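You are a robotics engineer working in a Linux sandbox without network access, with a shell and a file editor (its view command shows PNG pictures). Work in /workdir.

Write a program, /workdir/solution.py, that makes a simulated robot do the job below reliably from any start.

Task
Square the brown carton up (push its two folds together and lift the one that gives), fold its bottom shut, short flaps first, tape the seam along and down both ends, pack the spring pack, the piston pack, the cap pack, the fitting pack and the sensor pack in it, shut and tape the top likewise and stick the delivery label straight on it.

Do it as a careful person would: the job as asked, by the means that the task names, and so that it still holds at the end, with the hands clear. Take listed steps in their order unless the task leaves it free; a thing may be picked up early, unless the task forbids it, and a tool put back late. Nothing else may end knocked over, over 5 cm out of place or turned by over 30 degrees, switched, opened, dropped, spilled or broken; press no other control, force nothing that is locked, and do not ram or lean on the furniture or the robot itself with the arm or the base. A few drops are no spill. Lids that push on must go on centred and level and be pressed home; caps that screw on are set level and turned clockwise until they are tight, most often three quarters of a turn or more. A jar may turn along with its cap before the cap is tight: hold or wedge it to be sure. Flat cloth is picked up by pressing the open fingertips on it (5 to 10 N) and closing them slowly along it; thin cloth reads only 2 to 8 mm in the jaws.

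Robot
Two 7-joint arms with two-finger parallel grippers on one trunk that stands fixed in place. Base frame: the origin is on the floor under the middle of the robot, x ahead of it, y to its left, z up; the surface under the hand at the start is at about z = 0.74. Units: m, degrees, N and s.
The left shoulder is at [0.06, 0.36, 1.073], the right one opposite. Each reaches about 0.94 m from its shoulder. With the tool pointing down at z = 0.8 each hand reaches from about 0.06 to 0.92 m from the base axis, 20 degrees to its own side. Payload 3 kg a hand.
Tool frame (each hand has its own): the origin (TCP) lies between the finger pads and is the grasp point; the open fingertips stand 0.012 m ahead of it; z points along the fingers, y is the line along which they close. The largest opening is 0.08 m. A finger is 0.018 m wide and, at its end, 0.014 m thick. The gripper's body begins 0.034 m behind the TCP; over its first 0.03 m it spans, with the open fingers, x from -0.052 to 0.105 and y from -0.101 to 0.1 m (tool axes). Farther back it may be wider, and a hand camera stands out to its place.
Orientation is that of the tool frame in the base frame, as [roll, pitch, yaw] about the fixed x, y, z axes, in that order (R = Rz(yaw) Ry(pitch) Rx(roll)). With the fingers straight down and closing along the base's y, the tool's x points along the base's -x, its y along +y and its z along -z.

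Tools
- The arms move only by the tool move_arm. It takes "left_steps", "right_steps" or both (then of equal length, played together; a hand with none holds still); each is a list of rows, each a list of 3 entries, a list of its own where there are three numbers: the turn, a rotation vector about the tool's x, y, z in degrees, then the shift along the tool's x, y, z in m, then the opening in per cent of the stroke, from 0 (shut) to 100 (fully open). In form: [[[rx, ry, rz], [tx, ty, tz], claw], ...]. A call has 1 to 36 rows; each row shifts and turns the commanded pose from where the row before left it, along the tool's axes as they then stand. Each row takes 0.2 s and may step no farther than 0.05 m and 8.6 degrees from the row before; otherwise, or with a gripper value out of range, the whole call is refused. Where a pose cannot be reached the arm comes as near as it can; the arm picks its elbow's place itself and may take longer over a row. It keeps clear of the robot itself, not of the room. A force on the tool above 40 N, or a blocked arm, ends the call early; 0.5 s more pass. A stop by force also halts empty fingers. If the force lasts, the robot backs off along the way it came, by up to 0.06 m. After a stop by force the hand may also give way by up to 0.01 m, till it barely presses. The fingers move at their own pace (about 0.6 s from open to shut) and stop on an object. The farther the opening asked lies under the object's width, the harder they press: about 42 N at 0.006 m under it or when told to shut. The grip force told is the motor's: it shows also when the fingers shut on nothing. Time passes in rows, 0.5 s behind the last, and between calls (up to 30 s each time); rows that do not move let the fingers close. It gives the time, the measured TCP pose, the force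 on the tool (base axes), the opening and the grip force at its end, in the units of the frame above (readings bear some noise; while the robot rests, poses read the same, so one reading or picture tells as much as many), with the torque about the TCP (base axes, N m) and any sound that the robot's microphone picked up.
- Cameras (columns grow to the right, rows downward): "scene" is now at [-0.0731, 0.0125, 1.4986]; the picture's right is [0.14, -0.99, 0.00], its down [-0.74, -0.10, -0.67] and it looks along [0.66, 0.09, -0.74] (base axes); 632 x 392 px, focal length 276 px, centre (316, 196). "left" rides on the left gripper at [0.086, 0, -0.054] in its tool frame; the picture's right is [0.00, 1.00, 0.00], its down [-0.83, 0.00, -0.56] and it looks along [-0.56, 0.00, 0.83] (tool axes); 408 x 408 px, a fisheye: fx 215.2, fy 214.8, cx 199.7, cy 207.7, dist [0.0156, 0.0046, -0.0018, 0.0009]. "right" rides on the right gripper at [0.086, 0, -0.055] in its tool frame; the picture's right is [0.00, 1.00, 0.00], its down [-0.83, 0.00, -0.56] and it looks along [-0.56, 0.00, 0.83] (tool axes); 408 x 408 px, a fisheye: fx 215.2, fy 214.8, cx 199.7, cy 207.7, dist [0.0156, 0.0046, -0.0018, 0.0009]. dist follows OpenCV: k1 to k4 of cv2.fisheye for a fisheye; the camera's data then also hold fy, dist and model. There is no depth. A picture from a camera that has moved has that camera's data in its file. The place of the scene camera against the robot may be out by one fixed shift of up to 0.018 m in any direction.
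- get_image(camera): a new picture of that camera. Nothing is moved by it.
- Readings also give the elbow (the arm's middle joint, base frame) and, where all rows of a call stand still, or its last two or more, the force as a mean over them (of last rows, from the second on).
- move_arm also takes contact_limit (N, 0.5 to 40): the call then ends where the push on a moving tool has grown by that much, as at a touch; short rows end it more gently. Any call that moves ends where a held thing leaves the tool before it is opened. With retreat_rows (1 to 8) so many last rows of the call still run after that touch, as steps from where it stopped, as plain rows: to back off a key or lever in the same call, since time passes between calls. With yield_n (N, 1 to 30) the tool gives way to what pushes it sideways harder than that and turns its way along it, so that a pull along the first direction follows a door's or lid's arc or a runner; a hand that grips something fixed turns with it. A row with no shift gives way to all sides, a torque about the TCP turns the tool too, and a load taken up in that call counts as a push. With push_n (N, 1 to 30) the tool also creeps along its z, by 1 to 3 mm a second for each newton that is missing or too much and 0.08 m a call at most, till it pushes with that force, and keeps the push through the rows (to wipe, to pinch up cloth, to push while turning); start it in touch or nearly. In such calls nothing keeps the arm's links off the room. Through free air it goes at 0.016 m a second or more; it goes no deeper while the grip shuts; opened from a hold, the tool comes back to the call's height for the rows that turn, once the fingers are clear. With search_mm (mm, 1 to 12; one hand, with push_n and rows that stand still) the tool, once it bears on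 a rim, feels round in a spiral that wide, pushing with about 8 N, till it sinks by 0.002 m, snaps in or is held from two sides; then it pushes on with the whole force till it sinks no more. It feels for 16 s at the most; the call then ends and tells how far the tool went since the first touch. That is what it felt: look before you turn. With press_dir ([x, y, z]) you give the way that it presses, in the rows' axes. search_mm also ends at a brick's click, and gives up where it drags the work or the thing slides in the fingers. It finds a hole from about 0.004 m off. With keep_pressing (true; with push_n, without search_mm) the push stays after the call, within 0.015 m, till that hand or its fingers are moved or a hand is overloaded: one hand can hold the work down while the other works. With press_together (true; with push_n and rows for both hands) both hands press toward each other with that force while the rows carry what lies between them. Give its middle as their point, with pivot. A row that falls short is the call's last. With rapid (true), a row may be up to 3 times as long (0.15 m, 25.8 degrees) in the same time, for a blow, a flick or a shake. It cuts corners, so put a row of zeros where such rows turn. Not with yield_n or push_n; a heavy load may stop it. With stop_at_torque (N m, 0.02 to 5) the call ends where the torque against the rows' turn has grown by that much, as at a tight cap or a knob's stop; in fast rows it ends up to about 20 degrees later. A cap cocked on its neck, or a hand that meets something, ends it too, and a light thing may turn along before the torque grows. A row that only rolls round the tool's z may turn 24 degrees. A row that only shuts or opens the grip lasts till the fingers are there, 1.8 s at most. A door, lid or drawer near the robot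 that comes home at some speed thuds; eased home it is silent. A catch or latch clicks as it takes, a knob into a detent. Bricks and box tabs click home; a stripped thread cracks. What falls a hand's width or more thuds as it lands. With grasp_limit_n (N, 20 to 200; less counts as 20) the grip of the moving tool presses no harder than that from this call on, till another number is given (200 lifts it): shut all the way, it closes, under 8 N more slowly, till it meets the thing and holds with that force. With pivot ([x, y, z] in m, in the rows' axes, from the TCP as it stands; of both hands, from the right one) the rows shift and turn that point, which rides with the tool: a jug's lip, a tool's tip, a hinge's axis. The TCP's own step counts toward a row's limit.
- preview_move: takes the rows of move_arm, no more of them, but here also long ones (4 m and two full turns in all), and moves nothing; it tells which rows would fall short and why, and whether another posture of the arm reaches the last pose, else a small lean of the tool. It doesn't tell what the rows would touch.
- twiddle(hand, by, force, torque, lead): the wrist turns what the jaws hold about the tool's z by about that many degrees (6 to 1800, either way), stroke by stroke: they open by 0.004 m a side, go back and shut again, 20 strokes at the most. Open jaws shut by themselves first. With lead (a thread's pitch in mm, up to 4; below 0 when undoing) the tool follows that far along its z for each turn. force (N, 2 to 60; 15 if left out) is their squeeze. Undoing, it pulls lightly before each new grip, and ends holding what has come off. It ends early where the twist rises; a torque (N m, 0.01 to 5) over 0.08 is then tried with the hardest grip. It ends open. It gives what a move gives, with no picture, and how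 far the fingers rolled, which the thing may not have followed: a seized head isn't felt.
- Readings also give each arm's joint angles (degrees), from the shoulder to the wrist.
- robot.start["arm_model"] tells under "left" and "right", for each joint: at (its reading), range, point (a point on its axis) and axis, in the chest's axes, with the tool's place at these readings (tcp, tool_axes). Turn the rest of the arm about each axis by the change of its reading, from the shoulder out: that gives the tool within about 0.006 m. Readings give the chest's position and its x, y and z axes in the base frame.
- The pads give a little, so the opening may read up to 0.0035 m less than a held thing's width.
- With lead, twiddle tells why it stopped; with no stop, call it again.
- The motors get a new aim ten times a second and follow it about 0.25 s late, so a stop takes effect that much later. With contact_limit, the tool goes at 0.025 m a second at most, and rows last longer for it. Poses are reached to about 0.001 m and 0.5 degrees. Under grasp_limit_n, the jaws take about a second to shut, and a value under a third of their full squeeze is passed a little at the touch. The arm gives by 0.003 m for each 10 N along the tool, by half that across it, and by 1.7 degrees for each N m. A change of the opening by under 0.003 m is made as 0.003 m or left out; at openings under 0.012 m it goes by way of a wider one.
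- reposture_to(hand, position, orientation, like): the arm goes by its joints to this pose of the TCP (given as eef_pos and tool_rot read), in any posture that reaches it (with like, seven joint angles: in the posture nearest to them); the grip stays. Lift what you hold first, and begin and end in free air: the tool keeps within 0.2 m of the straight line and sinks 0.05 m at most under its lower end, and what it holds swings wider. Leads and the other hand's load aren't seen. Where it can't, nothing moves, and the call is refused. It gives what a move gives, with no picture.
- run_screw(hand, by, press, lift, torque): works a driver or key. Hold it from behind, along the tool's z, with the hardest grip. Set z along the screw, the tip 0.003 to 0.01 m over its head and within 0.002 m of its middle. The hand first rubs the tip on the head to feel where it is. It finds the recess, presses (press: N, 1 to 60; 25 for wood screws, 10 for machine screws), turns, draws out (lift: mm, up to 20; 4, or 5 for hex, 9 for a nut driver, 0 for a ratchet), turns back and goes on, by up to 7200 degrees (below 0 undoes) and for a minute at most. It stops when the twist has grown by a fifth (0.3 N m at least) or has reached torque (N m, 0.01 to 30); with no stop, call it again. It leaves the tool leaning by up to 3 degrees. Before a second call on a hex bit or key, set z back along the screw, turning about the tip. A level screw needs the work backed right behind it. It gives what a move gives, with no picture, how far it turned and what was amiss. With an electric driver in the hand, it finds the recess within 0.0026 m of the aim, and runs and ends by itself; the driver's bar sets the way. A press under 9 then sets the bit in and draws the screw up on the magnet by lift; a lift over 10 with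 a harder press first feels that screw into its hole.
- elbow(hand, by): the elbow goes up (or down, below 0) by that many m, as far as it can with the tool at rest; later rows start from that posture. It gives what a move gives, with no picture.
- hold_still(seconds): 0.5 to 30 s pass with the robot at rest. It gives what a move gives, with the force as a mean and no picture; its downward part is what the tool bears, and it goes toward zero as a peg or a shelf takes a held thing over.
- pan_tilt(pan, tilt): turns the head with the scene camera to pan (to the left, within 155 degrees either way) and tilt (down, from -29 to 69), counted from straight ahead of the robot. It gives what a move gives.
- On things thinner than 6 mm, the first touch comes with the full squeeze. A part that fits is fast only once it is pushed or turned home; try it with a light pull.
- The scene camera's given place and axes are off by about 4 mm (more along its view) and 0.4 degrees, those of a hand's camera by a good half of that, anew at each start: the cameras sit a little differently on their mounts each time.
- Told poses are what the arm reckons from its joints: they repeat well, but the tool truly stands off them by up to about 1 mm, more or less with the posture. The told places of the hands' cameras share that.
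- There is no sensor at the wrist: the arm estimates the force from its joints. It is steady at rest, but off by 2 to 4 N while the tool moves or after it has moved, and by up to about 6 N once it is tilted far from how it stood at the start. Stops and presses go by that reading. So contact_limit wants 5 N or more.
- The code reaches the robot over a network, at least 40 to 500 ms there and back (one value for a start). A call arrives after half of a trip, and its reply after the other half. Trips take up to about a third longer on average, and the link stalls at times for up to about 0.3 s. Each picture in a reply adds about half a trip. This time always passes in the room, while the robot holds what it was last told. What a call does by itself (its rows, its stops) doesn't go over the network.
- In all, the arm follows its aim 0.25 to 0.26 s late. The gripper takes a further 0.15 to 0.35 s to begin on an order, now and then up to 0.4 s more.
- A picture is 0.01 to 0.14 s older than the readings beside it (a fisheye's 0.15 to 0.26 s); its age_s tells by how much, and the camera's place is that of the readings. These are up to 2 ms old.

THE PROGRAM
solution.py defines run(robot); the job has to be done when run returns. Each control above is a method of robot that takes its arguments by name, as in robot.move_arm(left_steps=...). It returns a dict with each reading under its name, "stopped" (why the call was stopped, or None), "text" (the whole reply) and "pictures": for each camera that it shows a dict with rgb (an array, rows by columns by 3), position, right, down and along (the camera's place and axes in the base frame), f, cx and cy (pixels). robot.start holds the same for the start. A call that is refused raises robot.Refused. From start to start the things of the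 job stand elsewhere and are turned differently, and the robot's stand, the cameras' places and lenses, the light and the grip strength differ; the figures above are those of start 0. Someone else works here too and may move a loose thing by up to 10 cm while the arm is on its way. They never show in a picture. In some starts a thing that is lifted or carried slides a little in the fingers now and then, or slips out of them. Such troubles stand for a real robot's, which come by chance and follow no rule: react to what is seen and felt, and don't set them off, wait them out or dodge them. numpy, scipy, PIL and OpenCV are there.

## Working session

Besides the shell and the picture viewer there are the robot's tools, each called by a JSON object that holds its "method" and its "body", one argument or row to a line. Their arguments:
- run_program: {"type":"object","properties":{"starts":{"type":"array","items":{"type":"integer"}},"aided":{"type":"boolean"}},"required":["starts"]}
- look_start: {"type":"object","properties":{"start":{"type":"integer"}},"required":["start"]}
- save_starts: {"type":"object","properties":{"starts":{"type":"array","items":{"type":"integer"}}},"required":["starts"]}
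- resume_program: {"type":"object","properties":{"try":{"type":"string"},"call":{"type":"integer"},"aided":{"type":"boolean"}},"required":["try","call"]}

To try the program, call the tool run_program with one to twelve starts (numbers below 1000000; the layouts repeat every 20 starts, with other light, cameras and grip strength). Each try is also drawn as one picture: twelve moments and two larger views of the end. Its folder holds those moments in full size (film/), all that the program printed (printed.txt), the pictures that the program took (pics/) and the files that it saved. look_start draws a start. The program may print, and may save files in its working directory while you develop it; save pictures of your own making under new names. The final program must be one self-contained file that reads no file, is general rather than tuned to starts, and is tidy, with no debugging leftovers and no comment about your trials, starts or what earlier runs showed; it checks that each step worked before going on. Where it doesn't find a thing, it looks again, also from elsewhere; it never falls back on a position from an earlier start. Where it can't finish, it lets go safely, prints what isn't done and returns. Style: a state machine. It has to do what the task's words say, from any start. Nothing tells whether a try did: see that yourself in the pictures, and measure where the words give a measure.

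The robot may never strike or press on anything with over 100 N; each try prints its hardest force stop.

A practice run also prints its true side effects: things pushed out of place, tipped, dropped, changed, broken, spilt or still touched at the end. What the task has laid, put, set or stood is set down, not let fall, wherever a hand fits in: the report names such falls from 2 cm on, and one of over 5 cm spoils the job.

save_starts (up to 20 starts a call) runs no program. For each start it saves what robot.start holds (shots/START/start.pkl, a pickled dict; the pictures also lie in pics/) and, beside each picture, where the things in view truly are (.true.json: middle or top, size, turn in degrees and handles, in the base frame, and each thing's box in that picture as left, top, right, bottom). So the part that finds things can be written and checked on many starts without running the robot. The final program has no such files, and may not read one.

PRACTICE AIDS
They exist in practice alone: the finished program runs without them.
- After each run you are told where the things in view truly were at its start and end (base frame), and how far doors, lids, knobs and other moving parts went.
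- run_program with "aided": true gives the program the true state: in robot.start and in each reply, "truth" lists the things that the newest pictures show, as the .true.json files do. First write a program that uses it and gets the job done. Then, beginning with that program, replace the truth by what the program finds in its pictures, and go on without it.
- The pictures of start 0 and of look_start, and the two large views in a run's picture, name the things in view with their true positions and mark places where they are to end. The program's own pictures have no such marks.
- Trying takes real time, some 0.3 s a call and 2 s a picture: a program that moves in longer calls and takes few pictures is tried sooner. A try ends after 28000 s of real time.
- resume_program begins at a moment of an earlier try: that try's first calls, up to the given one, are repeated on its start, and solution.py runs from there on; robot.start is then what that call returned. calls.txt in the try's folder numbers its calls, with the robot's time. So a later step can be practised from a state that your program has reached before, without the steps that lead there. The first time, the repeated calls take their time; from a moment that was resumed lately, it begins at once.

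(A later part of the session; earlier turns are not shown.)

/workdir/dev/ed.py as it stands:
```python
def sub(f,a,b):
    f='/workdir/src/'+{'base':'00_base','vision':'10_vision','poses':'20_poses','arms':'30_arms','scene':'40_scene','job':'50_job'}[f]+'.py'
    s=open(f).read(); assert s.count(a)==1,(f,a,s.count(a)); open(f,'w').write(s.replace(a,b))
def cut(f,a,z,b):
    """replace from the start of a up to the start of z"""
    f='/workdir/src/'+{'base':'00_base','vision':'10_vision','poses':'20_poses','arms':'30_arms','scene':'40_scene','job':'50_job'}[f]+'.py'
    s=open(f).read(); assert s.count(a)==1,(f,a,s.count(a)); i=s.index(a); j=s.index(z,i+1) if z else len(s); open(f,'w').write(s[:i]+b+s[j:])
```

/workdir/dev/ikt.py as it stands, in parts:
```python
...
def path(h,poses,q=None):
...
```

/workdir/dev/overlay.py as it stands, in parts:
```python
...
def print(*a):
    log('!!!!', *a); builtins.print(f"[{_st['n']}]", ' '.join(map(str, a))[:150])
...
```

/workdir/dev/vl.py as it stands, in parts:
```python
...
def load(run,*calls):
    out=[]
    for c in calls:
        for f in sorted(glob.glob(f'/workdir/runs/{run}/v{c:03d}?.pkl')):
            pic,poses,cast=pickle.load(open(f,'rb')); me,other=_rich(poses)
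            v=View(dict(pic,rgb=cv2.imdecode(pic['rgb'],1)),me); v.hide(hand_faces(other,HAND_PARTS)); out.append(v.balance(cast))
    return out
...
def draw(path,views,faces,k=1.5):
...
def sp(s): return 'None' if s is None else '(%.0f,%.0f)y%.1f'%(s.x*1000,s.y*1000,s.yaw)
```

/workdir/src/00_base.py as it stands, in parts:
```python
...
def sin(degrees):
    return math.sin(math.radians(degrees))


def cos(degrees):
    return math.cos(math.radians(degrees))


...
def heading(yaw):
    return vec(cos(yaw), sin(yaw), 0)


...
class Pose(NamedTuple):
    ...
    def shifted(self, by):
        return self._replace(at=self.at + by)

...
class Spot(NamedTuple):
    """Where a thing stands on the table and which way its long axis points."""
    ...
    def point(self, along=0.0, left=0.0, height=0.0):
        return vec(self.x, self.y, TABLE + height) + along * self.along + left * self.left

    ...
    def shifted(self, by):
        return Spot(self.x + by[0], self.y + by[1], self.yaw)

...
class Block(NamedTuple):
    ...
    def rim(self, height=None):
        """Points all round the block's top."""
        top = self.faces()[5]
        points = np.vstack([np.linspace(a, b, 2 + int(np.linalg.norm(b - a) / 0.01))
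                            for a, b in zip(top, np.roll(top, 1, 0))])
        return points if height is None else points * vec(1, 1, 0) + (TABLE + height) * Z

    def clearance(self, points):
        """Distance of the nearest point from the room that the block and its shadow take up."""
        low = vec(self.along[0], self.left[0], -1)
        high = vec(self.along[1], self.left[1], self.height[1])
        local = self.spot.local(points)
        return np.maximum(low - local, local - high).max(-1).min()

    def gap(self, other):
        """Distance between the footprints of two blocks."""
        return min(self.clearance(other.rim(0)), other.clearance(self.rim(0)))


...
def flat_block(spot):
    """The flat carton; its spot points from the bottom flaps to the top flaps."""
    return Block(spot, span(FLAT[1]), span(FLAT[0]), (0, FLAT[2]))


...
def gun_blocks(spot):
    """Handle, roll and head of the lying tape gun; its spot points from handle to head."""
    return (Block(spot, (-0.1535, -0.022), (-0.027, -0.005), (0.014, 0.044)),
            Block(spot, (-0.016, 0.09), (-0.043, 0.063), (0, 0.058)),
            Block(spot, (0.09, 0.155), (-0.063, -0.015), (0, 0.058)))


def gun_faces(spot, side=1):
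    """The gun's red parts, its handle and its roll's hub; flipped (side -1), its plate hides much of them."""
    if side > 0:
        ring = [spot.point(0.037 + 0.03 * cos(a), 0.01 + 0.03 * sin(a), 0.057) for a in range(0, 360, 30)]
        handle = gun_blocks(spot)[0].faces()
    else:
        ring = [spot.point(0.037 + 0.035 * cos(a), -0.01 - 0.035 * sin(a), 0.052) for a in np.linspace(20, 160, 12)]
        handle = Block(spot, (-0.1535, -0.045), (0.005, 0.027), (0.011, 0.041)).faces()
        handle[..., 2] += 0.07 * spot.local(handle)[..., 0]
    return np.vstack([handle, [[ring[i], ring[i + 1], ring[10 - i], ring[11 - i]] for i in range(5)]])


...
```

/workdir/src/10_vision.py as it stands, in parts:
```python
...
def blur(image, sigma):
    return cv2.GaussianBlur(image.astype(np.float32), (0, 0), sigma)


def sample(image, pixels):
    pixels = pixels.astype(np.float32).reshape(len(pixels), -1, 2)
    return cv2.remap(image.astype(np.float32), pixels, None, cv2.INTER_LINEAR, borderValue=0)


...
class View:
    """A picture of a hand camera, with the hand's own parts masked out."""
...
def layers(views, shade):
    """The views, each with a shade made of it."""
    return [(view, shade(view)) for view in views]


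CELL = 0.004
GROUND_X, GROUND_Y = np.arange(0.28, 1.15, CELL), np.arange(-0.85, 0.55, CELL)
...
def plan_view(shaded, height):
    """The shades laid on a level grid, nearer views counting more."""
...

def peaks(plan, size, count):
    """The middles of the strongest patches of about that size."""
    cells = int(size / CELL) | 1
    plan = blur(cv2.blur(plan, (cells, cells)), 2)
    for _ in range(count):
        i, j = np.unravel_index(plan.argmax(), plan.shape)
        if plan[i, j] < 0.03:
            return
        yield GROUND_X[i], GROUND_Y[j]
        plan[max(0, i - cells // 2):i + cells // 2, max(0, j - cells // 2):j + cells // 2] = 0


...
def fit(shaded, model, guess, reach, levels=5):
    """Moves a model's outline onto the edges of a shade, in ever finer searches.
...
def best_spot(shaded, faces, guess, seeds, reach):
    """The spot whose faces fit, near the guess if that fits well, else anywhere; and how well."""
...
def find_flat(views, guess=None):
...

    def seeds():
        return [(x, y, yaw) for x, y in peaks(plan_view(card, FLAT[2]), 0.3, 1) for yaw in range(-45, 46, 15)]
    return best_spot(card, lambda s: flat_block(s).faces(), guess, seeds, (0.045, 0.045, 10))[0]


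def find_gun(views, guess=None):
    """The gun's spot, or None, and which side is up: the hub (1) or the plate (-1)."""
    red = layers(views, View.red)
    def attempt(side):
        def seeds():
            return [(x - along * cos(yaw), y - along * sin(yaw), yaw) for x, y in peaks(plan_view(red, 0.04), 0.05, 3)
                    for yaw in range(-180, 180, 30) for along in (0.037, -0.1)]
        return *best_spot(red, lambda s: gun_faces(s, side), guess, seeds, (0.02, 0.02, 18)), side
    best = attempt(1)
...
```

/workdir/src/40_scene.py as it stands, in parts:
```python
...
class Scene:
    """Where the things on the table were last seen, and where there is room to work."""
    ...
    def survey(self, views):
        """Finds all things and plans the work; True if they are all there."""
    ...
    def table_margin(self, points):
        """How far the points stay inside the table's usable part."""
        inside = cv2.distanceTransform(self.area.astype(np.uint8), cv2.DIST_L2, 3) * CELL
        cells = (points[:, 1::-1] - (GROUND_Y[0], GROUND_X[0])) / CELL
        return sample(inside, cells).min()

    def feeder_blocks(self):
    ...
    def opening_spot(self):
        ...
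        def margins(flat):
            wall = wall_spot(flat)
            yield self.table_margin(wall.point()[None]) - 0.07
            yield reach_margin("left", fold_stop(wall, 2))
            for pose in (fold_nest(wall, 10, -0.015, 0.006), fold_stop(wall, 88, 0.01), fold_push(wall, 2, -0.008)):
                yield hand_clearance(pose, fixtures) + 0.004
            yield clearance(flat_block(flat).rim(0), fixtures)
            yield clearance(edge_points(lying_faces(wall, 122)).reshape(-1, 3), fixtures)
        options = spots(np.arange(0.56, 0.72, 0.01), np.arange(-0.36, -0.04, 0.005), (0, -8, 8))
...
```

```bash
cd /workdir && cat > /tmp/g.py <<'E'
exec(open('/workdir/dev/vl.py').read())
vs=load('072_start46',3,4,7,8)
print(len(vs))
g,side=find_gun(vs); print(sp(g),side)
T=Spot(.693,-.628,5)
draw('/tmp/m.jpg',vs[1::2],[gun_faces(T),gun_faces(g,side)],2)
red=layers(vs,View.red)
for s in (T,g): print(fit(red,lambda *v:gun_faces(Spot(*v)),s,(.01,.01,8)))
cv2.imwrite('/tmp/n.jpg',np.hstack([r*255 for v,r in red]))
E
ls runs/072_start46/v00*; python3 /tmp/g.py
```

```text
runs/072_start46/v004l.pkl
runs/072_start46/v004r.pkl
runs/072_start46/v008l.pkl
runs/072_start46/v008r.pkl
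4
(524,-678)y-173.7 1
(array([ 0.695, -0.626,  6.841]), np.float64(0.9012398930472808))
(array([   0.524,   -0.678, -173.748]), np.float64(0.9305519792055987))[ WARN:0@7.712] global loadsave.cpp:1063 imwrite_ Unsupported depth image for selected encoder is fallbacked to CV_8U.
```

View /tmp/m.jpg

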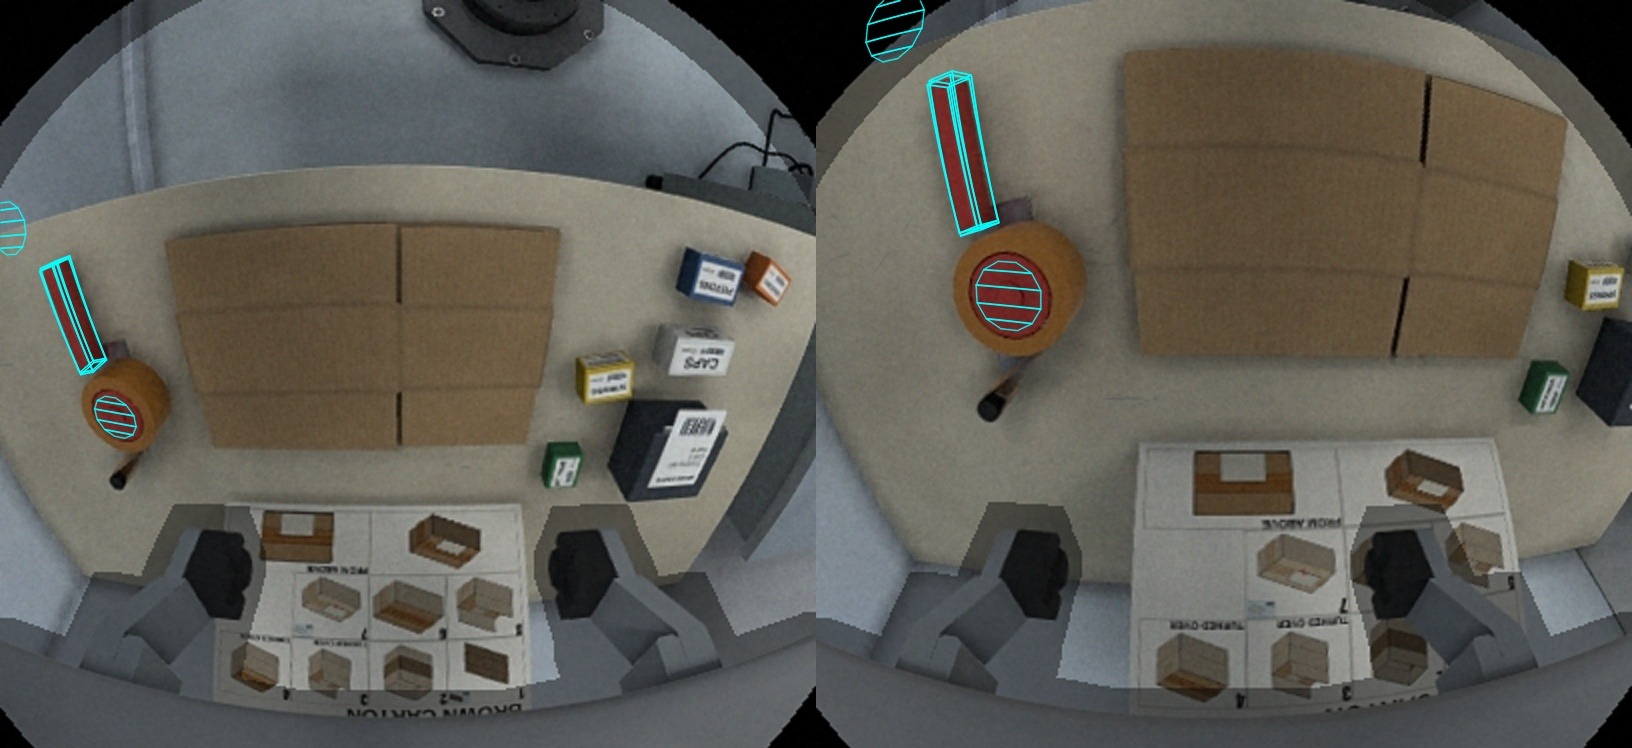

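```bash
cd /workdir && cat > /tmp/g.py <<'E'
exec(open('/workdir/dev/vl.py').read())
SH={0:(0,0),1:(.15,-.1),2:(.05,-.05),3:(.15,-.05),4:(.1,.05),5:(0,-.1),6:(.1,-.15),7:(-.05,-.05),8:(.1,-.1),9:(.1,-.05),10:(0,0),11:(.05,-.15),12:(-.05,0),13:(.05,-.05),14:(0,-.1),15:(.1,-.05),16:(.1,-.1),17:(.05,0),18:(.1,0),19:(.05,-.1)}
def faces(x,y,yaw,r,du,dv,h=.057):
    spot=Spot(x,y,yaw)
    ring = [spot.point(0.037+du + r * cos(a), 0.01+dv + r * sin(a), h) for a in range(0, 360, 30)]
    return np.vstack([gun_blocks(spot)[0].faces(), [[ring[i], ring[i + 1], ring[10 - i], ring[11 - i]] for i in range(5)]])
for run in sorted(glob.glob('/workdir/runs/069*')+glob.glob('/workdir/runs/072*')+glob.glob('/workdir/runs/068*')):
    k=int(run.split('start')[1])%20; T=Spot(.5935+SH[k][0],-.478+SH[k][1],5); run=run.split('/')[-1]
    sets=[load(run,4,8)]
    for f in sorted(glob.glob(f'/workdir/runs/{run}/f*_gun.jpg'))[:1]: sets.append(load(run,int(f.split('/')[-1][1:4])))
    for vs in sets:
        red=layers(vs,View.red)
        v,q=fit(red,faces,(*T,.034,0,0),(.01,.01,6,.005,.005,.005),6)
        o=[]
        for r in (.03,.035):
            w,q2=fit(red,lambda *a:faces(*a,r,0,0),T,(.01,.01,6)); o.append((np.round((w-T)*[1000,1000,1],1),round(q2,2)))
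        print(run,len(vs),np.round((v-[*T,0,0,0])*[1000,1000,1,1000,1000,1000],1),round(q,2),*o[0],*o[1])
E
python3 /tmp/g.py
```

```text
068_start21 4 [ 3.1  4.3  1.1 35.3 -3.2 -0.1] 0.98 [2.5 5.4 1.8] 0.9 [1.6 4.3 1.3] 0.98
068_start24 4 [ 0.5 -0.9  0.1 35.6 -2.5  0.4] 0.99 [ 0.6 -0.6  0.2] 0.88 [-1.  -0.7  0.3] 0.99
068_start27 4 [ 2.9  0.7 -0.2 35.4 -0.8  0.1] 0.91 [2.4 3.7 1.7] 0.72 [ 2.4  0.8 -0.1] 0.91
068_start31 4 [-2.   4.1  1.2 34.9 -0.6 -0.8] 0.98 [-3.   5.2  2. ] 0.89 [-2.2  3.6  0.9] 0.98
069_start21 4 [ 3.1  4.1  1.  35.2 -3.2  0.1] 0.98 [2.6 5.1 1.6] 0.89 [1.7 4.2 1.2] 0.98
069_start21 1 [ 1.   1.3  0.2 35.8 -3.4  0. ] 0.99 [2.4 1.4 0.2] 0.85 [-1.4  1.2  0.3] 0.97
069_start24 4 [ 0.3 -0.7  0.  35.5 -2.7  0.6] 0.99 [ 0.6 -0.7  0.1] 0.88 [-1.3 -0.5  0.3] 0.99
069_start24 1 [-1.1 -1.1 -0.2 36.  -3.1  0.4] 0.99 [ 0.4 -1.2 -0.3] 0.85 [-3.2 -0.9  0. ] 0.99
069_start27 4 [ 2.9  0.8 -0.1 35.5 -0.6 -0. ] 0.91 [2.7 3.6 1.7] 0.71 [ 2.4  0.7 -0.1] 0.91
069_start27 1 [ 0.4 -2.1 -0.1 34.9 -4.3 -0.2] 0.98 [ 0.9 -1.9  0. ] 0.87 [-2.8 -2.3  0. ] 0.96
069_start31 4 [-1.9  4.2  1.1 34.9 -0.6 -0.5] 0.98 [-3.   5.3  2. ] 0.89 [-2.2  3.9  0.9] 0.98
069_start31 1 [-1.5 -1.7 -0.4 34.8 -5.   0.1] 0.99 [-1.1 -1.7 -0.4] 0.86 [-5.3 -1.7 -0.3] 0.95
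072_start43 4 [-1.6 -4.3  0.7 35.3 -2.8 -0.4] 0.99 [-1.8 -3.8  1.1] 0.88 [-2.9 -4.5  0.7] 0.99
072_start43 1 [-2.4 -5.7 -0.1 35.3 -3.7 -0. ] 0.98 [-11.7  -6.1   0.1] 0.82 [-4.9 -5.8 -0.1] 0.97
072_start45 4 [-2.9  0.6  0.5 35.2  1.4  0.1] 0.97 [-4.2  2.4  2. ] 0.87 [-2.   0.7  0.5] 0.96
072_start45 2 [-5.3  1.3  1.9 35.3  4.3 -1.9] 1.0 [-5.8  1.6  2.3] 0.79 [-2.   0.6  0.6] 0.96
072_start46 4 [ 1.5  1.   1.2 35.1 -2.1  0.1] 0.99 [1.  2.2 1.9] 0.9 [0.7 1.2 1.4] 0.98
072_start46 2 [ 2.1  0.7  1.1 35.2 -2.3  0.1] 0.99 [2.7 0.1 0.7] 0.86 [1.1 0.9 1.3] 0.99
072_start52 4 [-4.5 -0.6  1.1 36.1  0.6 -1.5] 0.93 [-5.2  1.9  2.7] 0.69 [-4.  -1.5  0.5] 0.92
```

```bash
cd /workdir && python3 - <<'E'
import sys; sys.path.insert(0,'dev')
from ed import *
sub('base','spot.point(0.037 + 0.03 * cos(a), 0.01 + 0.03 * sin(a), 0.057)','spot.point(0.034 + 0.0355 * cos(a), 0.01 + 0.0355 * sin(a), 0.057)')
sub('base','spot.point(0.037 + 0.035 * cos(a), -0.01 - 0.035 * sin(a), 0.052)','spot.point(0.034 + 0.0355 * cos(a), -0.01 - 0.0355 * sin(a), 0.052)')
sub('vision','''def peaks(plan, size, count):''','''def read_plan(plan, points):
    return sample(plan, (points[:, 1::-1] - (GROUND_Y[0], GROUND_X[0])) / CELL)


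def peaks(plan, size, count):''')
cut('vision','''        def seeds():
            return [(x - along * cos(yaw)''','''        return *best_spot(red''','''        def seeds():
            plan = plan_view(red, 0.04)
            places = [Spot(x, y, yaw).shifted(-along * heading(yaw)) for x, y in peaks(plan, 0.05, 3)
                      for yaw in range(-180, 180, 15) for along in (0.034, -0.1)]
            plan = blur(plan, 4)
            return sorted(places, key=lambda s: -read_plan(plan, np.array([s.point(0.034), s.point(-0.1)])).min())[:10]
''')
sub('scene','''        inside = cv2.distanceTransform(self.area.astype(np.uint8), cv2.DIST_L2, 3) * CELL
        cells = (points[:, 1::-1] - (GROUND_Y[0], GROUND_X[0])) / CELL
        return sample(inside, cells).min()
''','''        return read_plan(cv2.distanceTransform(self.area.astype(np.uint8), cv2.DIST_L2, 3) * CELL, points).min()
''')
sub('scene','''            yield clearance(flat_block(flat).rim(0), fixtures)
''','''            yield min(flat_block(flat).gap(block) for block in fixtures)
''')
E
cat > /tmp/s.py <<'E'
exec(open('/workdir/dev/vl.py').read())
import multiprocessing as mp
def one(run):
    s=Scene(); t=time.time(); ok=s.survey(load(run,4,8))
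    return run,ok,sp(s.gun),[sp(x) for x in (s.opening,s.work,s.taping)],round(time.time()-t)
runs=[r.split('/')[-1] for r in sorted(glob.glob('/workdir/runs/069*')+glob.glob('/workdir/runs/072*'))]
for r in mp.Pool(4).map(one,runs): print(*r)
for r,c in (('071_start31',(214,)),('071_start31',(214,217)),('071_start31',(225,)),('071_start31',(242,))):
    g,side=find_gun(load(r,*c),Spot(.634,-.647,1)); print(sp(g),side)
E
python3 /tmp/s.py; nproc
```

```text
069_start21 True (746,-574)y6.1 ['(630,-265)y0.0', '(640,-120)y0.0', '(640,-200)y17.0'] 56
069_start24 True (694,-429)y5.2 ['(590,-115)y0.0', '(590,-180)y0.0', '(600,-200)y21.0'] 56
069_start27 True (548,-527)y4.7 ['(560,-175)y8.0', '(550,-200)y0.0', '(540,-200)y27.0'] 63
069_start31 True (643,-624)y5.7 ['(590,-295)y0.0', '(580,-180)y0.0', '(600,-200)y21.0'] 52
072_start43 True (742,-533)y5.6 ['(630,-220)y0.0', '(640,-120)y0.0', '(640,-200)y17.0'] 51
072_start45 True (594,-577)y5.4 ['(560,-255)y-8.0', '(560,-220)y0.0', '(600,-200)y21.0'] 59
072_start46 True (695,-627)y6.1 ['(590,-315)y0.0', '(600,-170)y0.0', '(600,-200)y21.0'] 49
072_start52 True (542,-479)y5.3 ['(560,-130)y8.0', '(580,-180)y0.0', '(560,-200)y25.0'] 50
(803,-371)y-98.1 -1
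(799,-364)y-100.3 -1
(679,-578)y-98.9 -1
(631,-648)y0.4 1
2
```

```bash
cd /workdir && ./lg 072_start43 170 215 | cut -c1-230; python3 dev/ends.py 072_start43
```

```text
# /workdir/runs/072_start43
170 362s roll:1965 R(767,-162,1101)F(1,0,-5) miss3/0 o21.9/28N red_tape_gun=(793,-156,1068)y19t91
171 364s tack>roll:1966 R(765,-162,1062) miss2/0 o21.9/29N red_tape_gun=(791,-156,1029)y19t91
172 366s tack>roll:1966 R(749,-168,1063)F(9,3,-3) miss5/2 o22.0/29N red_tape_gun=(776,-162,1031)y18t91
173 366s tack>roll:1966 R(750,-167,1060)F(0,2,-4) miss3/0 o21.9/29N red_tape_gun=(779,-160,1029)y18t90
174 368s tack>roll:1966 R(733,-173,1061)F(8,1,-3) miss4/2 o22.4/29N red_tape_gun=(764,-165,1031)y17t91
175 370s tack>roll:1966 R(780,-158,1065) o21.9/29N red_tape_gun=(804,-153,1029)y18t90
176 372s tack>roll:1966 R(764,-164,1066)F(4,2,-3) miss4/2 o22.0/29N {'heard': 'rip'} red_tape_gun=(788,-158,1031)y18t90
177 378s roll:1967 R(698,-183,1120)F(3,1,3) miss5/1 o21.9/29N {'heard': 'rip, rip, rip, rip'} red_tape_gun=(721,-178,1083)y20t91
178 382s :1968 L(644,-135,951)
179 384s :1970 L(644,-135,939)F(-4,0,14) miss8/0
180 392s roll:1971 R(437,-260,1100)F(2,1,-3) o21.9/29N {'heard': 'rip, rip, rip, rip'} red_tape_gun=(473,-251,1078)y17t90
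181 394s roll:1971 R(419,-265,1093)F(-1,-2,-4) miss2/0 o21.9/29N red_tape_gun=(457,-255,1074)y17t90
182 397s roll:1972 R(340,-287,972)F(1,1,-3) o21.9/29N q(-133,82,74,168,-8,54,-5) red_tape_gun=(381,-277,984)y16t90
183 400s roll:1973 R(350,-285,940)F(-9,-4,-2) o22.0/29N {'heard': 'rip, rip, rip'} C=(671,-273,871)y19t90 red_tape_gun=(391,-274,950)y17t90
184 404s roll:1974 R(409,-269,1030)F(0,-0,-5) miss2/1 o22.0/30N C=(669,-274,871)y19t90 red_tape_gun=(446,-258,1011)y17t91
185 406s :1975 R(447,-403,1030)F(-1,1,-4) o22.0/28N {'heard': 'snap'} red_tape_gun=(485,-393,1010)y17t91
186 407s :1976 L(644,-134,981) C=(667,-274,871)y19t90
187 412s return_gun:1977 R(707,-389,962) miss2/1 o21.9/29N red_tape_gun=(730,-383,924)y22t91
188 416s return_gun>skim:1977 R(708,-534,812) miss26/12 o0.0/15N q(-68,62,56,102,-56,39,13) STOP row 17 (right hand): the held thing left the tool red_tape_gun=(749,-473,769)y-11
!!!! Trouble in state tape: row 17 (right hand): the held thing left the tool
190 417s release:1512 L(638,-118,1005) R(701,-540,841) o0.0/14N
191 420s go>travel:1512 L(500,260,1100)
192 423s go>travel:1512 R(500,-500,1100)
193 424s go>travel:1512 L(500,260,1100)
==== restore_gun (call 193, real 835 s)
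194 426s go>travel:1921 R(706,-552,936)
 SEE gun (748,-482)y-12.0 1
197 432s go>travel:1921 R(699,-471,1021)
 SEE gun (748,-481)y-11.6 1
200 435s go>travel:1926 R(709,-490,808)
201 437s take_gun>take_handle:1926 R(709,-490,767)
202 439s grip>jaws:1926 R(709,-490,767) o21.9/29N red_tape_gun=(748,-480,769)y-12
203 440s take_gun:1926 R(708,-490,793)F(1,1,-6) o21.9/29N red_tape_gun=(747,-480,795)y-12
204 442s return_gun>skim:1927 R(707,-552,792)F(1,0,-4) o21.9/28N red_tape_gun=(741,-532,794)y6
205 443s return_gun:1927 R(707,-552,767) miss2/0 o21.9/29N red_tape_gun=(741,-531,769)y6
206 446s return_gun>jaws:1927 R(707,-552,767) miss2/0
207 447s return_gun:1927 R(707,-552,897)
==== restore_gun (call 207, real 887 s)
208 448s go>travel:1921 R(707,-552,937)
 SEE gun (739,-537)y6.0 1
==== check_seam (call 210, real 891 s)
211 453s go_both>travel:1983 L(529,-124,1141) R(587,-324,1140)
212 456s reposture_to ease>reposture:1983 L(529,-124,1141)
213 462s reposture_to ease>reposture:1983 R(587,-324,1140)Traceback (most recent call last):
  File "/workdir/dev/ends.py", line 12, in <module>
    vs=load(run,*pics[-2:]); up=vs[0].eye[2]<1.06; top=HINGE[up]+CARD; end=LENGTH/2+CARD
                                ~~^^^
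IndexError: list index out of range
```

View /workdir/runs/072_start43/film.png

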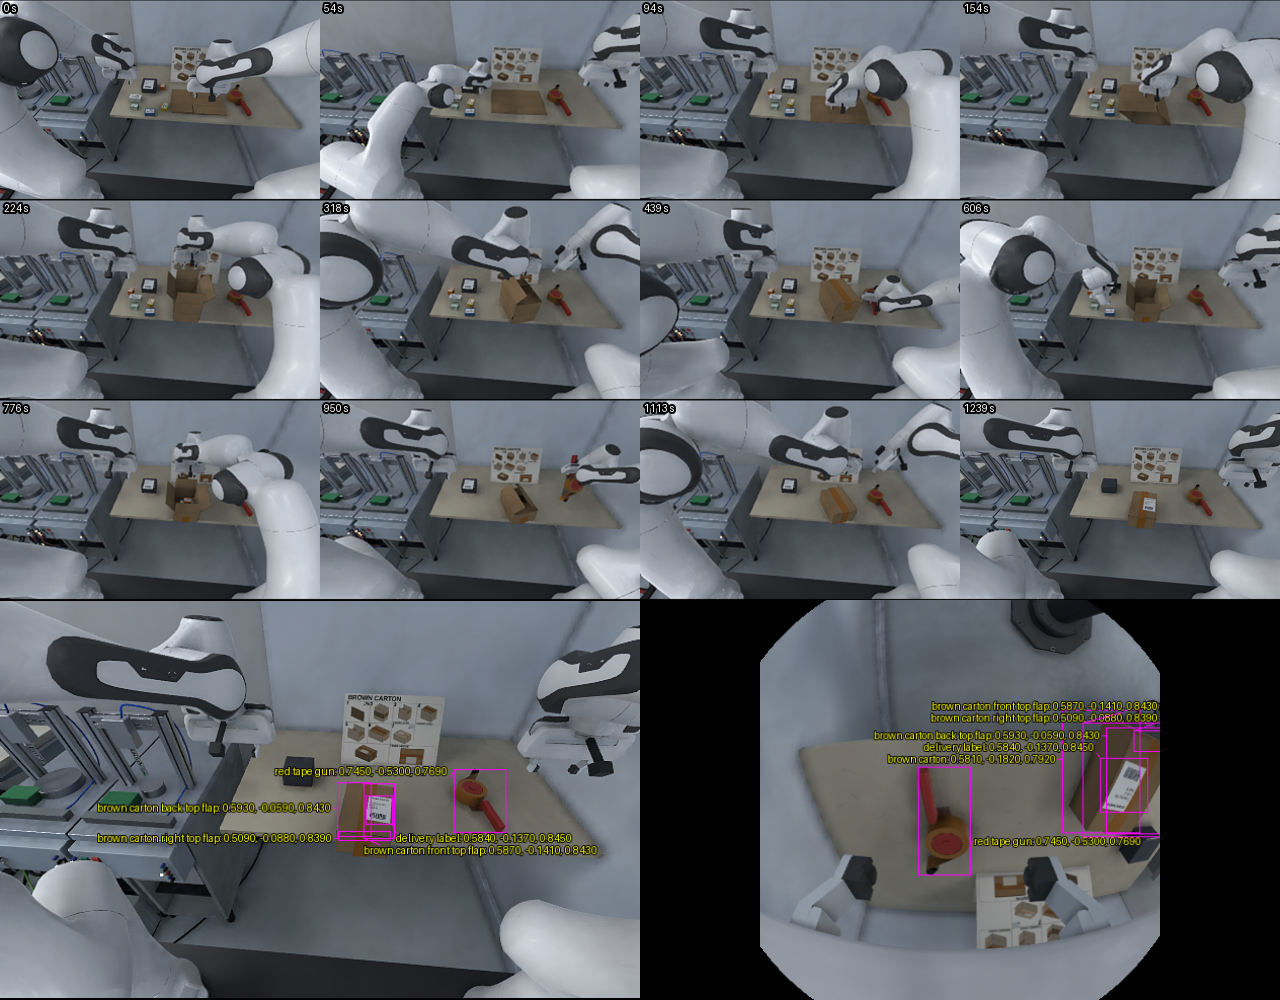

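```bash
cd /workdir && ./lg 072_start43 322 345 | cut -c1-250; ./lg 072_start43 418 430 | cut -c1-250; grep -n "SEE tape\|SEE stuck" runs/072_start43/log.txt; cat dev/ends.py; grep -c . runs/072_start43/log.txt; grep -E "^====" runs/072_start43/log.txt | awk '{printf "%s:%s ", $2,$4}'; grep -E "would meet|out of reach|blocked| q\(" runs/072_start43/log.txt | cut -c1-260
```

```text
# /workdir/runs/072_start43
322 688s go_both>travel:2052 L(780,310,902) R(501,-500,1100)
 SEE sensor pack (781,309)y-8.4 0.036
325 690s pick:2052 L(781,309,804)F(-4,2,2)
326 692s pick:2052 L(781,309,773)
327 694s grip>jaws:2052 L(781,309,773) o39.6/30N
328 695s pick:2052 L(781,309,793) o39.6/29N sensor=(780,309,778)y172
329 696s go>travel:2055 L(778,300,974)F(-3,2,1) miss390/124 o0.0/17N q(-13,28,19,103,-13,29,-169) STOP row 5 (left hand): the held thing left the tool {'heard': 'thud'} sensor=(760,314,758)y167
!!!! Trouble in state pack: row 5 (left hand): the held thing left the tool
331 698s release:1512 L(767,302,1001) o0.0/16N R(501,-500,1100)
332 704s go>travel:1512 L(500,260,1100)
333 705s go>travel:1512 R(500,-500,1100)
334 706s go>travel:1512 L(500,260,1100)
==== pack (call 334, real 1369 s)
335 710s go_both>travel:2039 L(640,-92,989) q(16,33,22,91,8,46,118) R(500,-500,1100)
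 SEE sensor pack None None
338 717s find_lost_packs>look_round:2041 L(570,120,1099) R(570,-280,1100)
 SEE sensor pack (754,313)y83.1 0.036
342 725s go_both>travel:2052 L(754,314,903) R(500,-499,1100)
 SEE sensor pack (759,312)y167.3 0.04
==== pack (call 344, real 1408 s)
345 736s go_both>travel:2052 L(759,312,907) R(499,-500,1100)
# /workdir/runs/072_start43
418 886s go>travel:1960 L(571,-224,936)
419 889s :1961 L(572,-224,860)F(-2,1,11) miss6/0 C_back_T=89 C_front_T=89
420 891s go>travel:1962 R(704,-556,806)
421 894s take_gun>take_handle:1962 R(705,-556,767)F(-2,0,3)
422 895s grip>jaws:1962 R(704,-556,768)F(1,2,3) o22.0/29N red_tape_gun=(741,-535,769)y6
423 897s take_gun:1962 R(705,-557,792)F(-1,-3,-4) o21.9/29N red_tape_gun=(742,-535,793)y6
424 901s skim:1963 R(706,-438,950) miss49/32 o0.0/22N q(-62,62,63,84,-3,77,39) STOP row 13 (right hand): the held thing left the tool C_back_T=86 C_front_T=85 red_tape_gun=(735,-407,769)y-34
!!!! Trouble in state tape: row 13 (right hand): the held thing left the tool
426 902s release:1512 L(562,-227,888) miss4/0 R(710,-460,969) o0.0/22N C=(665,-278,792)y-163t90 sensor=(655,-210,803)y107 C_back_T=64 C_front_T=61
427 905s go>travel:1512 L(500,259,1097) miss3/0 C_front_T=52 C_back_T=52
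428 910s go>travel:1512 R(501,-499,1100)
429 911s go>travel:1512 L(500,260,1097) miss3/0
==== restore_gun (call 429, real 1776 s)
430 914s go>travel:1921 R(707,-551,936)
280:   SEE tape (1.00,0.98,1.00)
630:   SEE tape (1.00,1.00,1.00)
670:   SEE stuck label (586,-144)y-8.7 goal (585,-138)y-8.1
"""ends.py RUN... : rectified near wall, seam, far wall for every tape check of the runs -> /tmp/m.jpg"""
exec(open('/workdir/dev/vl.py').read())
import re,os
rows=[]
for run in sys.argv[1:]:
    run=os.path.basename(glob.glob(f'/workdir/runs/{run}*')[0]); L=open(f'/workdir/runs/{run}/log.txt').read().split('\n'); box=None; pics=[]
    for l in L:
        m=re.match(r'\s+SEE carton \((\d+),(-?\d+)\)y(-?[\d.]+)',l)
        if m: box=Spot(int(m[1])/1e3,int(m[2])/1e3,float(m[3]))
        if 'get_image' in l and 'is_taped' in l: pics.append(int(l.split()[0]))
        if 'SEE tape' in l:
            vs=load(run,*pics[-2:]); up=vs[0].eye[2]<1.06; top=HINGE[up]+CARD; end=LENGTH/2+CARD
            def patch(v,f,h,w):
                a,b=np.meshgrid(np.arange(h)/1500,np.arange(w)/1500,indexing='ij'); p=v.project(f(a[...,None],b[...,None])).astype(np.float32)
                im=cv2.remap(v.picture['rgb'],p,None,cv2.INTER_CUBIC).astype(float); im=np.clip(im*120/np.median(im[...,0]),0,255).astype(np.uint8); return im
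            near=patch(vs[0],lambda a,b:box.point(-end,.05,top+.005)-a*Z-b*box.left,165,150)
            far=patch(vs[1],lambda a,b:box.point(end,-.05,top+.005)-a*Z+b*box.left,165,150)
            seam=patch(vs[0],lambda a,b:box.point(-.13,.055,top)-a*box.left+b*box.along,165,390)
            for im in (near,far):
                for k in range(0,101,10): im[int((k+5)*1.5),:6+6*(k%50==0)]=255
            im=np.hstack([near,seam,far]); cv2.putText(im,f'{run} {pics[-1]} '+l.split('tape')[1],(155,14),0,.45,(255,255,255)); rows.append(im)
if len(rows)%2: rows.append(0*rows[0])
cv2.imwrite('/tmp/m.jpg',np.vstack([np.hstack(rows[i:i+2]) for i in range(0,len(rows),2)])[...,::-1])
676
survey:0, clear:8, clear:21, clear:31, clear:44, align:44, align:53, align:62, crack:66, align:73, square:77, align:83, stand:87, splay:93, inspect:106, crease:111, inspect:117, crease:121, inspect:127, shut:131, tape:149, restore_gun:193, restore_gun:207, check_seam:210, turn_over:224, splay:242, inspect:254, pack:259, pack:275, pack:290, pack:305, pack:320, pack:334, pack:344, pack:348, pack:364, inspect:364, crease:368, inspect:374, crease:378, inspect:384, shut:388, tape:405, restore_gun:429, restore_gun:444, restore_gun:460, check_seam:463, tape:468, check_seam:498, label:511, check_label:539, 60 105s  press:1687 R(645,-221,766) miss12/0 q(25,39,-11,114,14,29,3) STOP stopped in row 1 (right hand): the force on the tool changed by as much as was asked; the commanded pose now l 
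69 119s  :1704 L(634,2,753)F(-2,21,6) miss12/1 R(633,-416,756)F(3,-25,-0) miss12/1 q(10,38,-14,119,18,26,-107) 
182 397s  roll:1972 R(340,-287,972)F(1,1,-3) o21.9/29N q(-133,82,74,168,-8,54,-5) red_tape_gun=(381,-277,984)y16t90
188 416s  return_gun>skim:1977 R(708,-534,812) miss26/12 o0.0/15N q(-68,62,56,102,-56,39,13) STOP stopped in row 17 (right hand): the held thing left the tool; the commanded pose is now the measured one red_tape_gun=(749,-473,769)y-11
221 477s  go>travel:1989 R(782,-161,1051) miss14/6 q(18,61,-16,25,17,103,-155) {'right hand out of reach, approached as far as the arm can': 'row 20 (row 20: the arm is stretched; short by 0.015 m and 6.0 degrees)'} 
251 556s  bend:1769 L(674,22,922)F(-4,4,-0) o3.3/29N q(-45,98,80,105,2,30,-15) R(606,-262,923)F(-0,-4,0) miss2/1 o3.3/29N C=(641,-201,869)y180t90 C_front_T=-87 C_back_T=-88
317 676s  :2061 L(603,-135,939) q(42,46,-10,71,40,75,113) 
329 696s  go>travel:2055 L(778,300,974)F(-3,2,1) miss390/124 o0.0/17N q(-13,28,19,103,-13,29,-169) STOP stopped in row 5 (left hand): the held thing left the tool; the commanded pose is now the measured one {'heard': 'thud'} sensor=(760,314,758)y167
335 710s  see_packed>go_alone>go_both>travel:2039 L(640,-92,989) q(16,33,22,91,8,46,118) R(500,-500,1100) 
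336 712s  see_packed>look:2039 L(639,-93,990) q(17,33,22,91,8,46,119) 
357 758s  go>travel:2055 L(652,-134,879) o39.6/29N q(30,47,10,82,16,40,114) sensor=(652,-133,864)y89
358 758s  :2056 L(652,-134,865)F(-3,0,1) o39.6/28N q(30,48,10,81,16,39,114) sensor=(652,-133,851)y89
361 764s  :2061 L(652,-135,938) q(30,42,9,81,16,46,116) 
362 766s  see_packed>go_alone>go_both>travel:2063 L(640,-92,988) q(27,32,9,90,18,47,113) R(500,-500,1100) 
363 766s  see_packed>look:2063 L(640,-92,988) q(27,32,9,90,18,47,113) 
424 901s  skim:1963 R(706,-438,950) miss49/32 o0.0/22N q(-62,62,63,84,-3,77,39) STOP stopped in row 13 (right hand): the held thing left the tool; the commanded pose is now the measured one C_back_T=86 C_front_T=85 red_tape_gun=(735,-407,769)y-34
456 991s  relay_gun:1929 R(774,-544,1019)F(-2,-2,-5) miss29/0 o22.0/19N q(-77,63,79,100,-74,41,-164) STOP stopped in row 2 (right hand): the force on the tool changed by as much as was asked; the commanded pose now l red_tape_gun=(813,-523,890)y5t71
```

```bash
cd /workdir && sed -i "s/'is_taped' in l/'look:' in l/" dev/ends.py && python3 dev/ends.py 072_start43 069_start27 069_start21; ./lg 072_start43 510 549 | cut -c1-250
```

```text
# /workdir/runs/072_start43
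511 1141s go>travel:1991 R(590,-327,1140)
 SEE tape (1.00,1.00,1.00)
==== label (call 511, real 2299 s)
512 1147s reposture_to swing_out>reposture:2107 R(590,-327,1140)
513 1150s go_both>travel:2107 L(611,-104,847) R(673,-302,847)
514 1155s slide_box:2107 L(640,-16,847)F(-4,1,-2) R(640,-224,847) C=(643,-202,792)y180t90 
515 1158s go_both>travel:2107 L(553,-17,1140) R(553,-223,1140)
516 1164s reposture_to ease>reposture:2107 R(552,-224,1140)
 SEE carton (641,-123)y-0.3 (92.2,107.9,94.7,90.0,90.3) q0.82
520 1169s go_both>travel:2110 L(786,165,961)F(-3,1,1) R(501,-500,1101)
 SEE label (813,166)y0.1
523 1174s go>travel:2110 L(741,164,828)
524 1178s take_label:2110 L(791,165,849) delivery_label=(821,165,829)y-90
525 1180s take_label:2110 L(776,165,838) o0.6/13N
526 1185s take_label:2110 L(672,164,943) o0.6/13N delivery_label=(697,165,902)y-90t59
527 1186s reposture_to ease>reposture:2111 L(672,164,943) miss2/1 o0.6/12N
528 1189s go>travel:2115 L(637,-159,951) miss2/0 o0.6/12N delivery_label=(660,-159,908)y-90t62
529 1193s :2116 L(604,-158,870) o0.6/12N delivery_label=(648,-158,861)y-90
530 1195s reposture_to swing_out>reposture:2117 R(501,-500,1101)
531 1201s go>travel:2118 R(710,-174,903)
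532 1203s :2119 R(686,-159,861)
533 1205s :2120 L(617,-158,878)F(-4,1,0) C=(646,-203,792)y180t90 delivery_label=(647,-158,861)y-91t20
534 1207s :2121 L(566,-157,896) delivery_label=(643,-158,845)y-91
535 1209s :2122 L(567,2,905)
536 1213s go>travel:2123 L(500,260,1101)
537 1215s rub:2124 R(678,-160,875)
538 1218s rub:2124 R(643,-159,875) C=(613,-193,792)y176t90 delivery_label=(613,-149,845)y-94
539 1220s rub:2124 R(608,-158,875) C=(581,-182,792)y172t90 delivery_label=(584,-137,845)y-99
==== check_label (call 539, real 2501 s)
540 1225s go_both>travel:2135 L(554,-19,1140) R(554,-226,1140)
 SEE carton (590,-102)y-8.1 (93.0,132.5,104.3,94.2,92.0) q0.83
 SEE stuck label (586,-144)y-8.7 goal (585,-138)y-8.1
546 1232s release:1512 L(554,-19,1140) R(554,-226,1140)
547 1234s go>travel:1512 L(501,260,1100)
548 1237s go>travel:1512 R(499,-501,1100)
549 1238s go>travel:1512 L(501,260,1100)
!!!! The job is done.
!!!! real 2535 s
```

View /tmp/m.jpg

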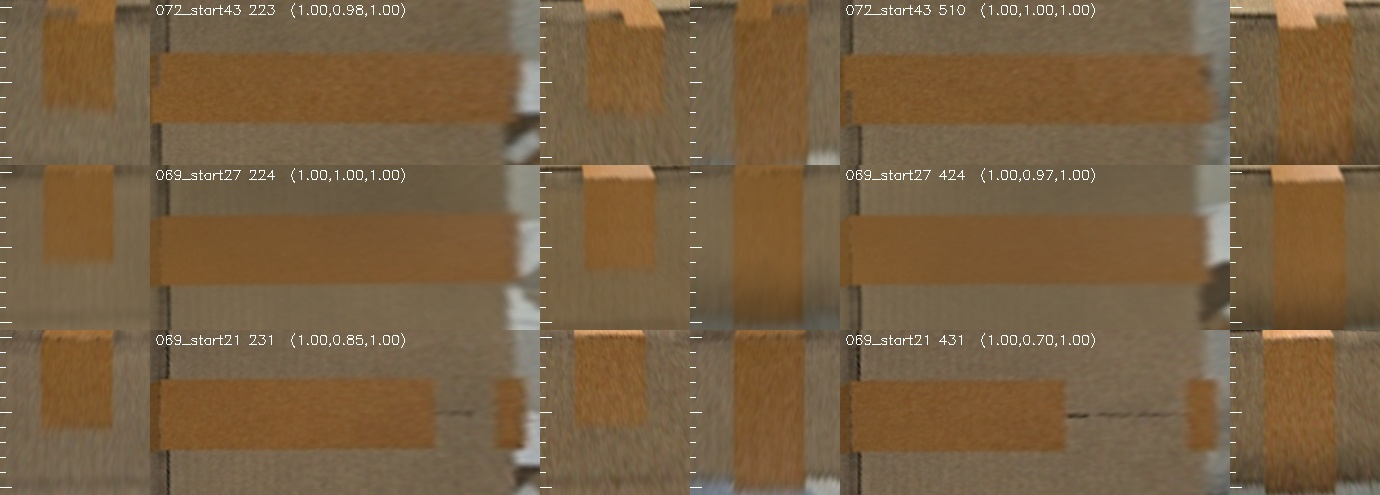

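```bash
cd /workdir && grep -n "==== tape\|==== turn\|==== label" runs/069_start21/log.txt; grep -E "SEE gun|tack>|roll:|take_gun|SEE carton" runs/069_start21/log.txt | sed -n '14,60p' | cut -c1-210
```

```text
238:==== tape (call 184, real 744 s)
291:==== turn_over (call 232, real 1005 s)
478:==== tape (call 384, real 1554 s)
531:==== label (call 432, real 1838 s)
540:==== label (call 439, real 1861 s)
554:==== label (call 450, real 1895 s)
603:==== label (call 492, real 2086 s)
192 383s  take_gun>look:1833 R(710,-593,936) 
193 -1s get_image right take_gun>look:1833 
   SEE gun (746,-577)y5.3
194 385s reposture_to  take_gun>swing_out>reposture:1833 R(710,-593,936) 
195 387s  take_gun>go>travel:1833 R(711,-596,808) 
196 389s  take_gun:1833 R(711,-596,767) 
197 391s  take_gun>grip>jaws:1833 R(711,-596,767) o21.8/43N 
198 392s  take_gun:1833 R(710,-596,787)F(-1,-2,-5) o21.8/43N red_tape_gun=(743,-577,789)y5
199 394s  take_gun:1833 R(710,-596,1000)F(-1,-2,-6) o21.8/43N red_tape_gun=(743,-576,1002)y5
203 407s  roll:1837 R(765,-158,1099)F(-1,-1,-7) o21.8/43N red_tape_gun=(791,-154,1071)y17t90
204 408s  tack>roll:1838 R(763,-159,1060)F(-1,-2,-8) o21.8/42N red_tape_gun=(788,-154,1032)y16t90
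205 410s  tack>roll:1838 R(746,-164,1062)F(7,2,-5) miss4/2 o21.8/43N {'heard': 'rip'} red_tape_gun=(773,-159,1035)y17t90
206 417s  roll:1839 R(696,-178,1115)F(1,-1,-4) o21.8/43N {'heard': 'rip, rip'} red_tape_gun=(718,-174,1083)y16t90
209 431s  roll:1843 R(434,-253,1099)F(1,-1,-9) o21.8/43N {'heard': 'rip, rip, rip, rip'} red_tape_gun=(467,-245,1081)y16t90
210 432s  roll:1843 R(415,-258,1092)F(1,0,-8) o21.8/43N red_tape_gun=(450,-250,1077)y16t90
211 435s  roll:1844 R(337,-280,971)F(0,-1,-8) o21.8/43N q(-128,59,85,169,23,55,-30) red_tape_gun=(372,-272,983)y16t90
212 438s  roll:1845 R(347,-277,938)F(-4,-2,-8) o21.8/43N {'heard': 'rip, rip'} red_tape_gun=(383,-269,950)y16t90
213 442s  roll:1846 R(406,-262,1029)F(-0,-1,-7) o21.8/43N red_tape_gun=(440,-254,1014)y16t90
   SEE carton (639,-192)y16.2 (89.6,110.7,91.3,90.0,90.2) q0.94
   SEE carton (638,-117)y0.2 (89.6,154.8,106.3,90.0,91.0) q0.88
   SEE carton (641,-117)y0.2 (89.8,1.7,2.2,-0.3,1.8) q0.99
   SEE carton (639,-118)y0.3 (89.7,-40.0,-41.4,0.1,1.9) q0.99
   SEE carton (637,-119)y0.2 (89.8,-39.9,-41.0,0.1,1.2) q0.99
   SEE carton (644,-119)y-0.2 (89.5,-39.9,-41.8,-3.1,43.3) q0.99
   SEE carton (640,-120)y0.3 (89.8,-39.9,-41.9,44.1,41.9) q0.99
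   SEE carton (640,-120)y0.8 (90.2,40.6,41.9,85.2,84.0) q0.97
   SEE carton (640,-196)y16.7 (89.7,41.4,40.9,84.9,84.3) q0.98
391 799s  take_gun>go>travel:1833 R(711,-596,936) 
392 800s  take_gun>look:1833 R(711,-596,937) 
393 -1s get_image right take_gun>look:1833 
   SEE gun (747,-576)y5.0
394 803s reposture_to  take_gun>swing_out>reposture:1833 R(711,-596,937) 
395 804s  take_gun>go>travel:1833 R(712,-595,807) 
396 806s  take_gun:1833 R(713,-594,767) 
397 808s  take_gun>grip>jaws:1833 R(713,-594,767) o21.8/43N red_tape_gun=(745,-575,769)y5
398 810s  take_gun:1833 R(713,-594,787)F(-1,1,-8) o21.8/43N red_tape_gun=(745,-575,789)y5
399 811s  take_gun:1833 R(711,-595,999)F(-2,1,-4) o21.8/43N red_tape_gun=(743,-576,1002)y5
403 824s  roll:1837 R(766,-157,1021)F(-1,-1,-7) miss2/1 o21.8/43N red_tape_gun=(792,-152,993)y18t90
404 825s  tack>roll:1838 R(763,-158,982)F(-0,1,-8) o21.8/42N red_tape_gun=(789,-153,954)y18t90
405 827s  tack>roll:1838 R(747,-163,982)F(8,2,-9) miss3/2 o21.8/44N {'heard': 'rip'} C=(663,-278,793)y-164t90 spring=(550,-239,764)y-73 piston=(597,-223,762)y-74 fitting=(590,-221,792)y-73 sensor=(655,-205,804)
406 835s  roll:1839 R(697,-177,1036)F(-0,0,-6) o21.8/43N {'heard': 'rip'} red_tape_gun=(719,-173,1005)y18t90
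409 849s  roll:1843 R(436,-254,1018)F(-1,-0,-7) miss4/0 o21.8/43N {'heard': 'snap, rip, rip, rip, rip'} red_tape_gun=(470,-247,1001)y17t90
410 851s  roll:1843 R(417,-260,1012)F(0,-1,-6) miss3/0 o21.8/44N red_tape_gun=(452,-252,997)y16t90
411 854s  roll:1844 R(340,-283,890)F(1,-2,-6) miss5/1 o21.8/43N red_tape_gun=(375,-274,903)y16t90
412 857s  roll:1845 R(349,-281,858)F(-8,-3,-7) miss3/0 o21.8/43N {'heard': 'rip, rip'} C=(667,-278,793)y-163t90 spring=(553,-240,764)y-73 piston=(600,-223,762)y-74 cap=(660,-203,765)y107 fitting=(593,-222,792)y
413 860s  roll:1846 R(408,-263,949)F(-1,-2,-7) miss4/1 o21.8/43N red_tape_gun=(443,-255,934)y17t90
   SEE carton (641,-196)y16.9 (89.6,102.6,90.4,90.0,90.2) q0.98
```

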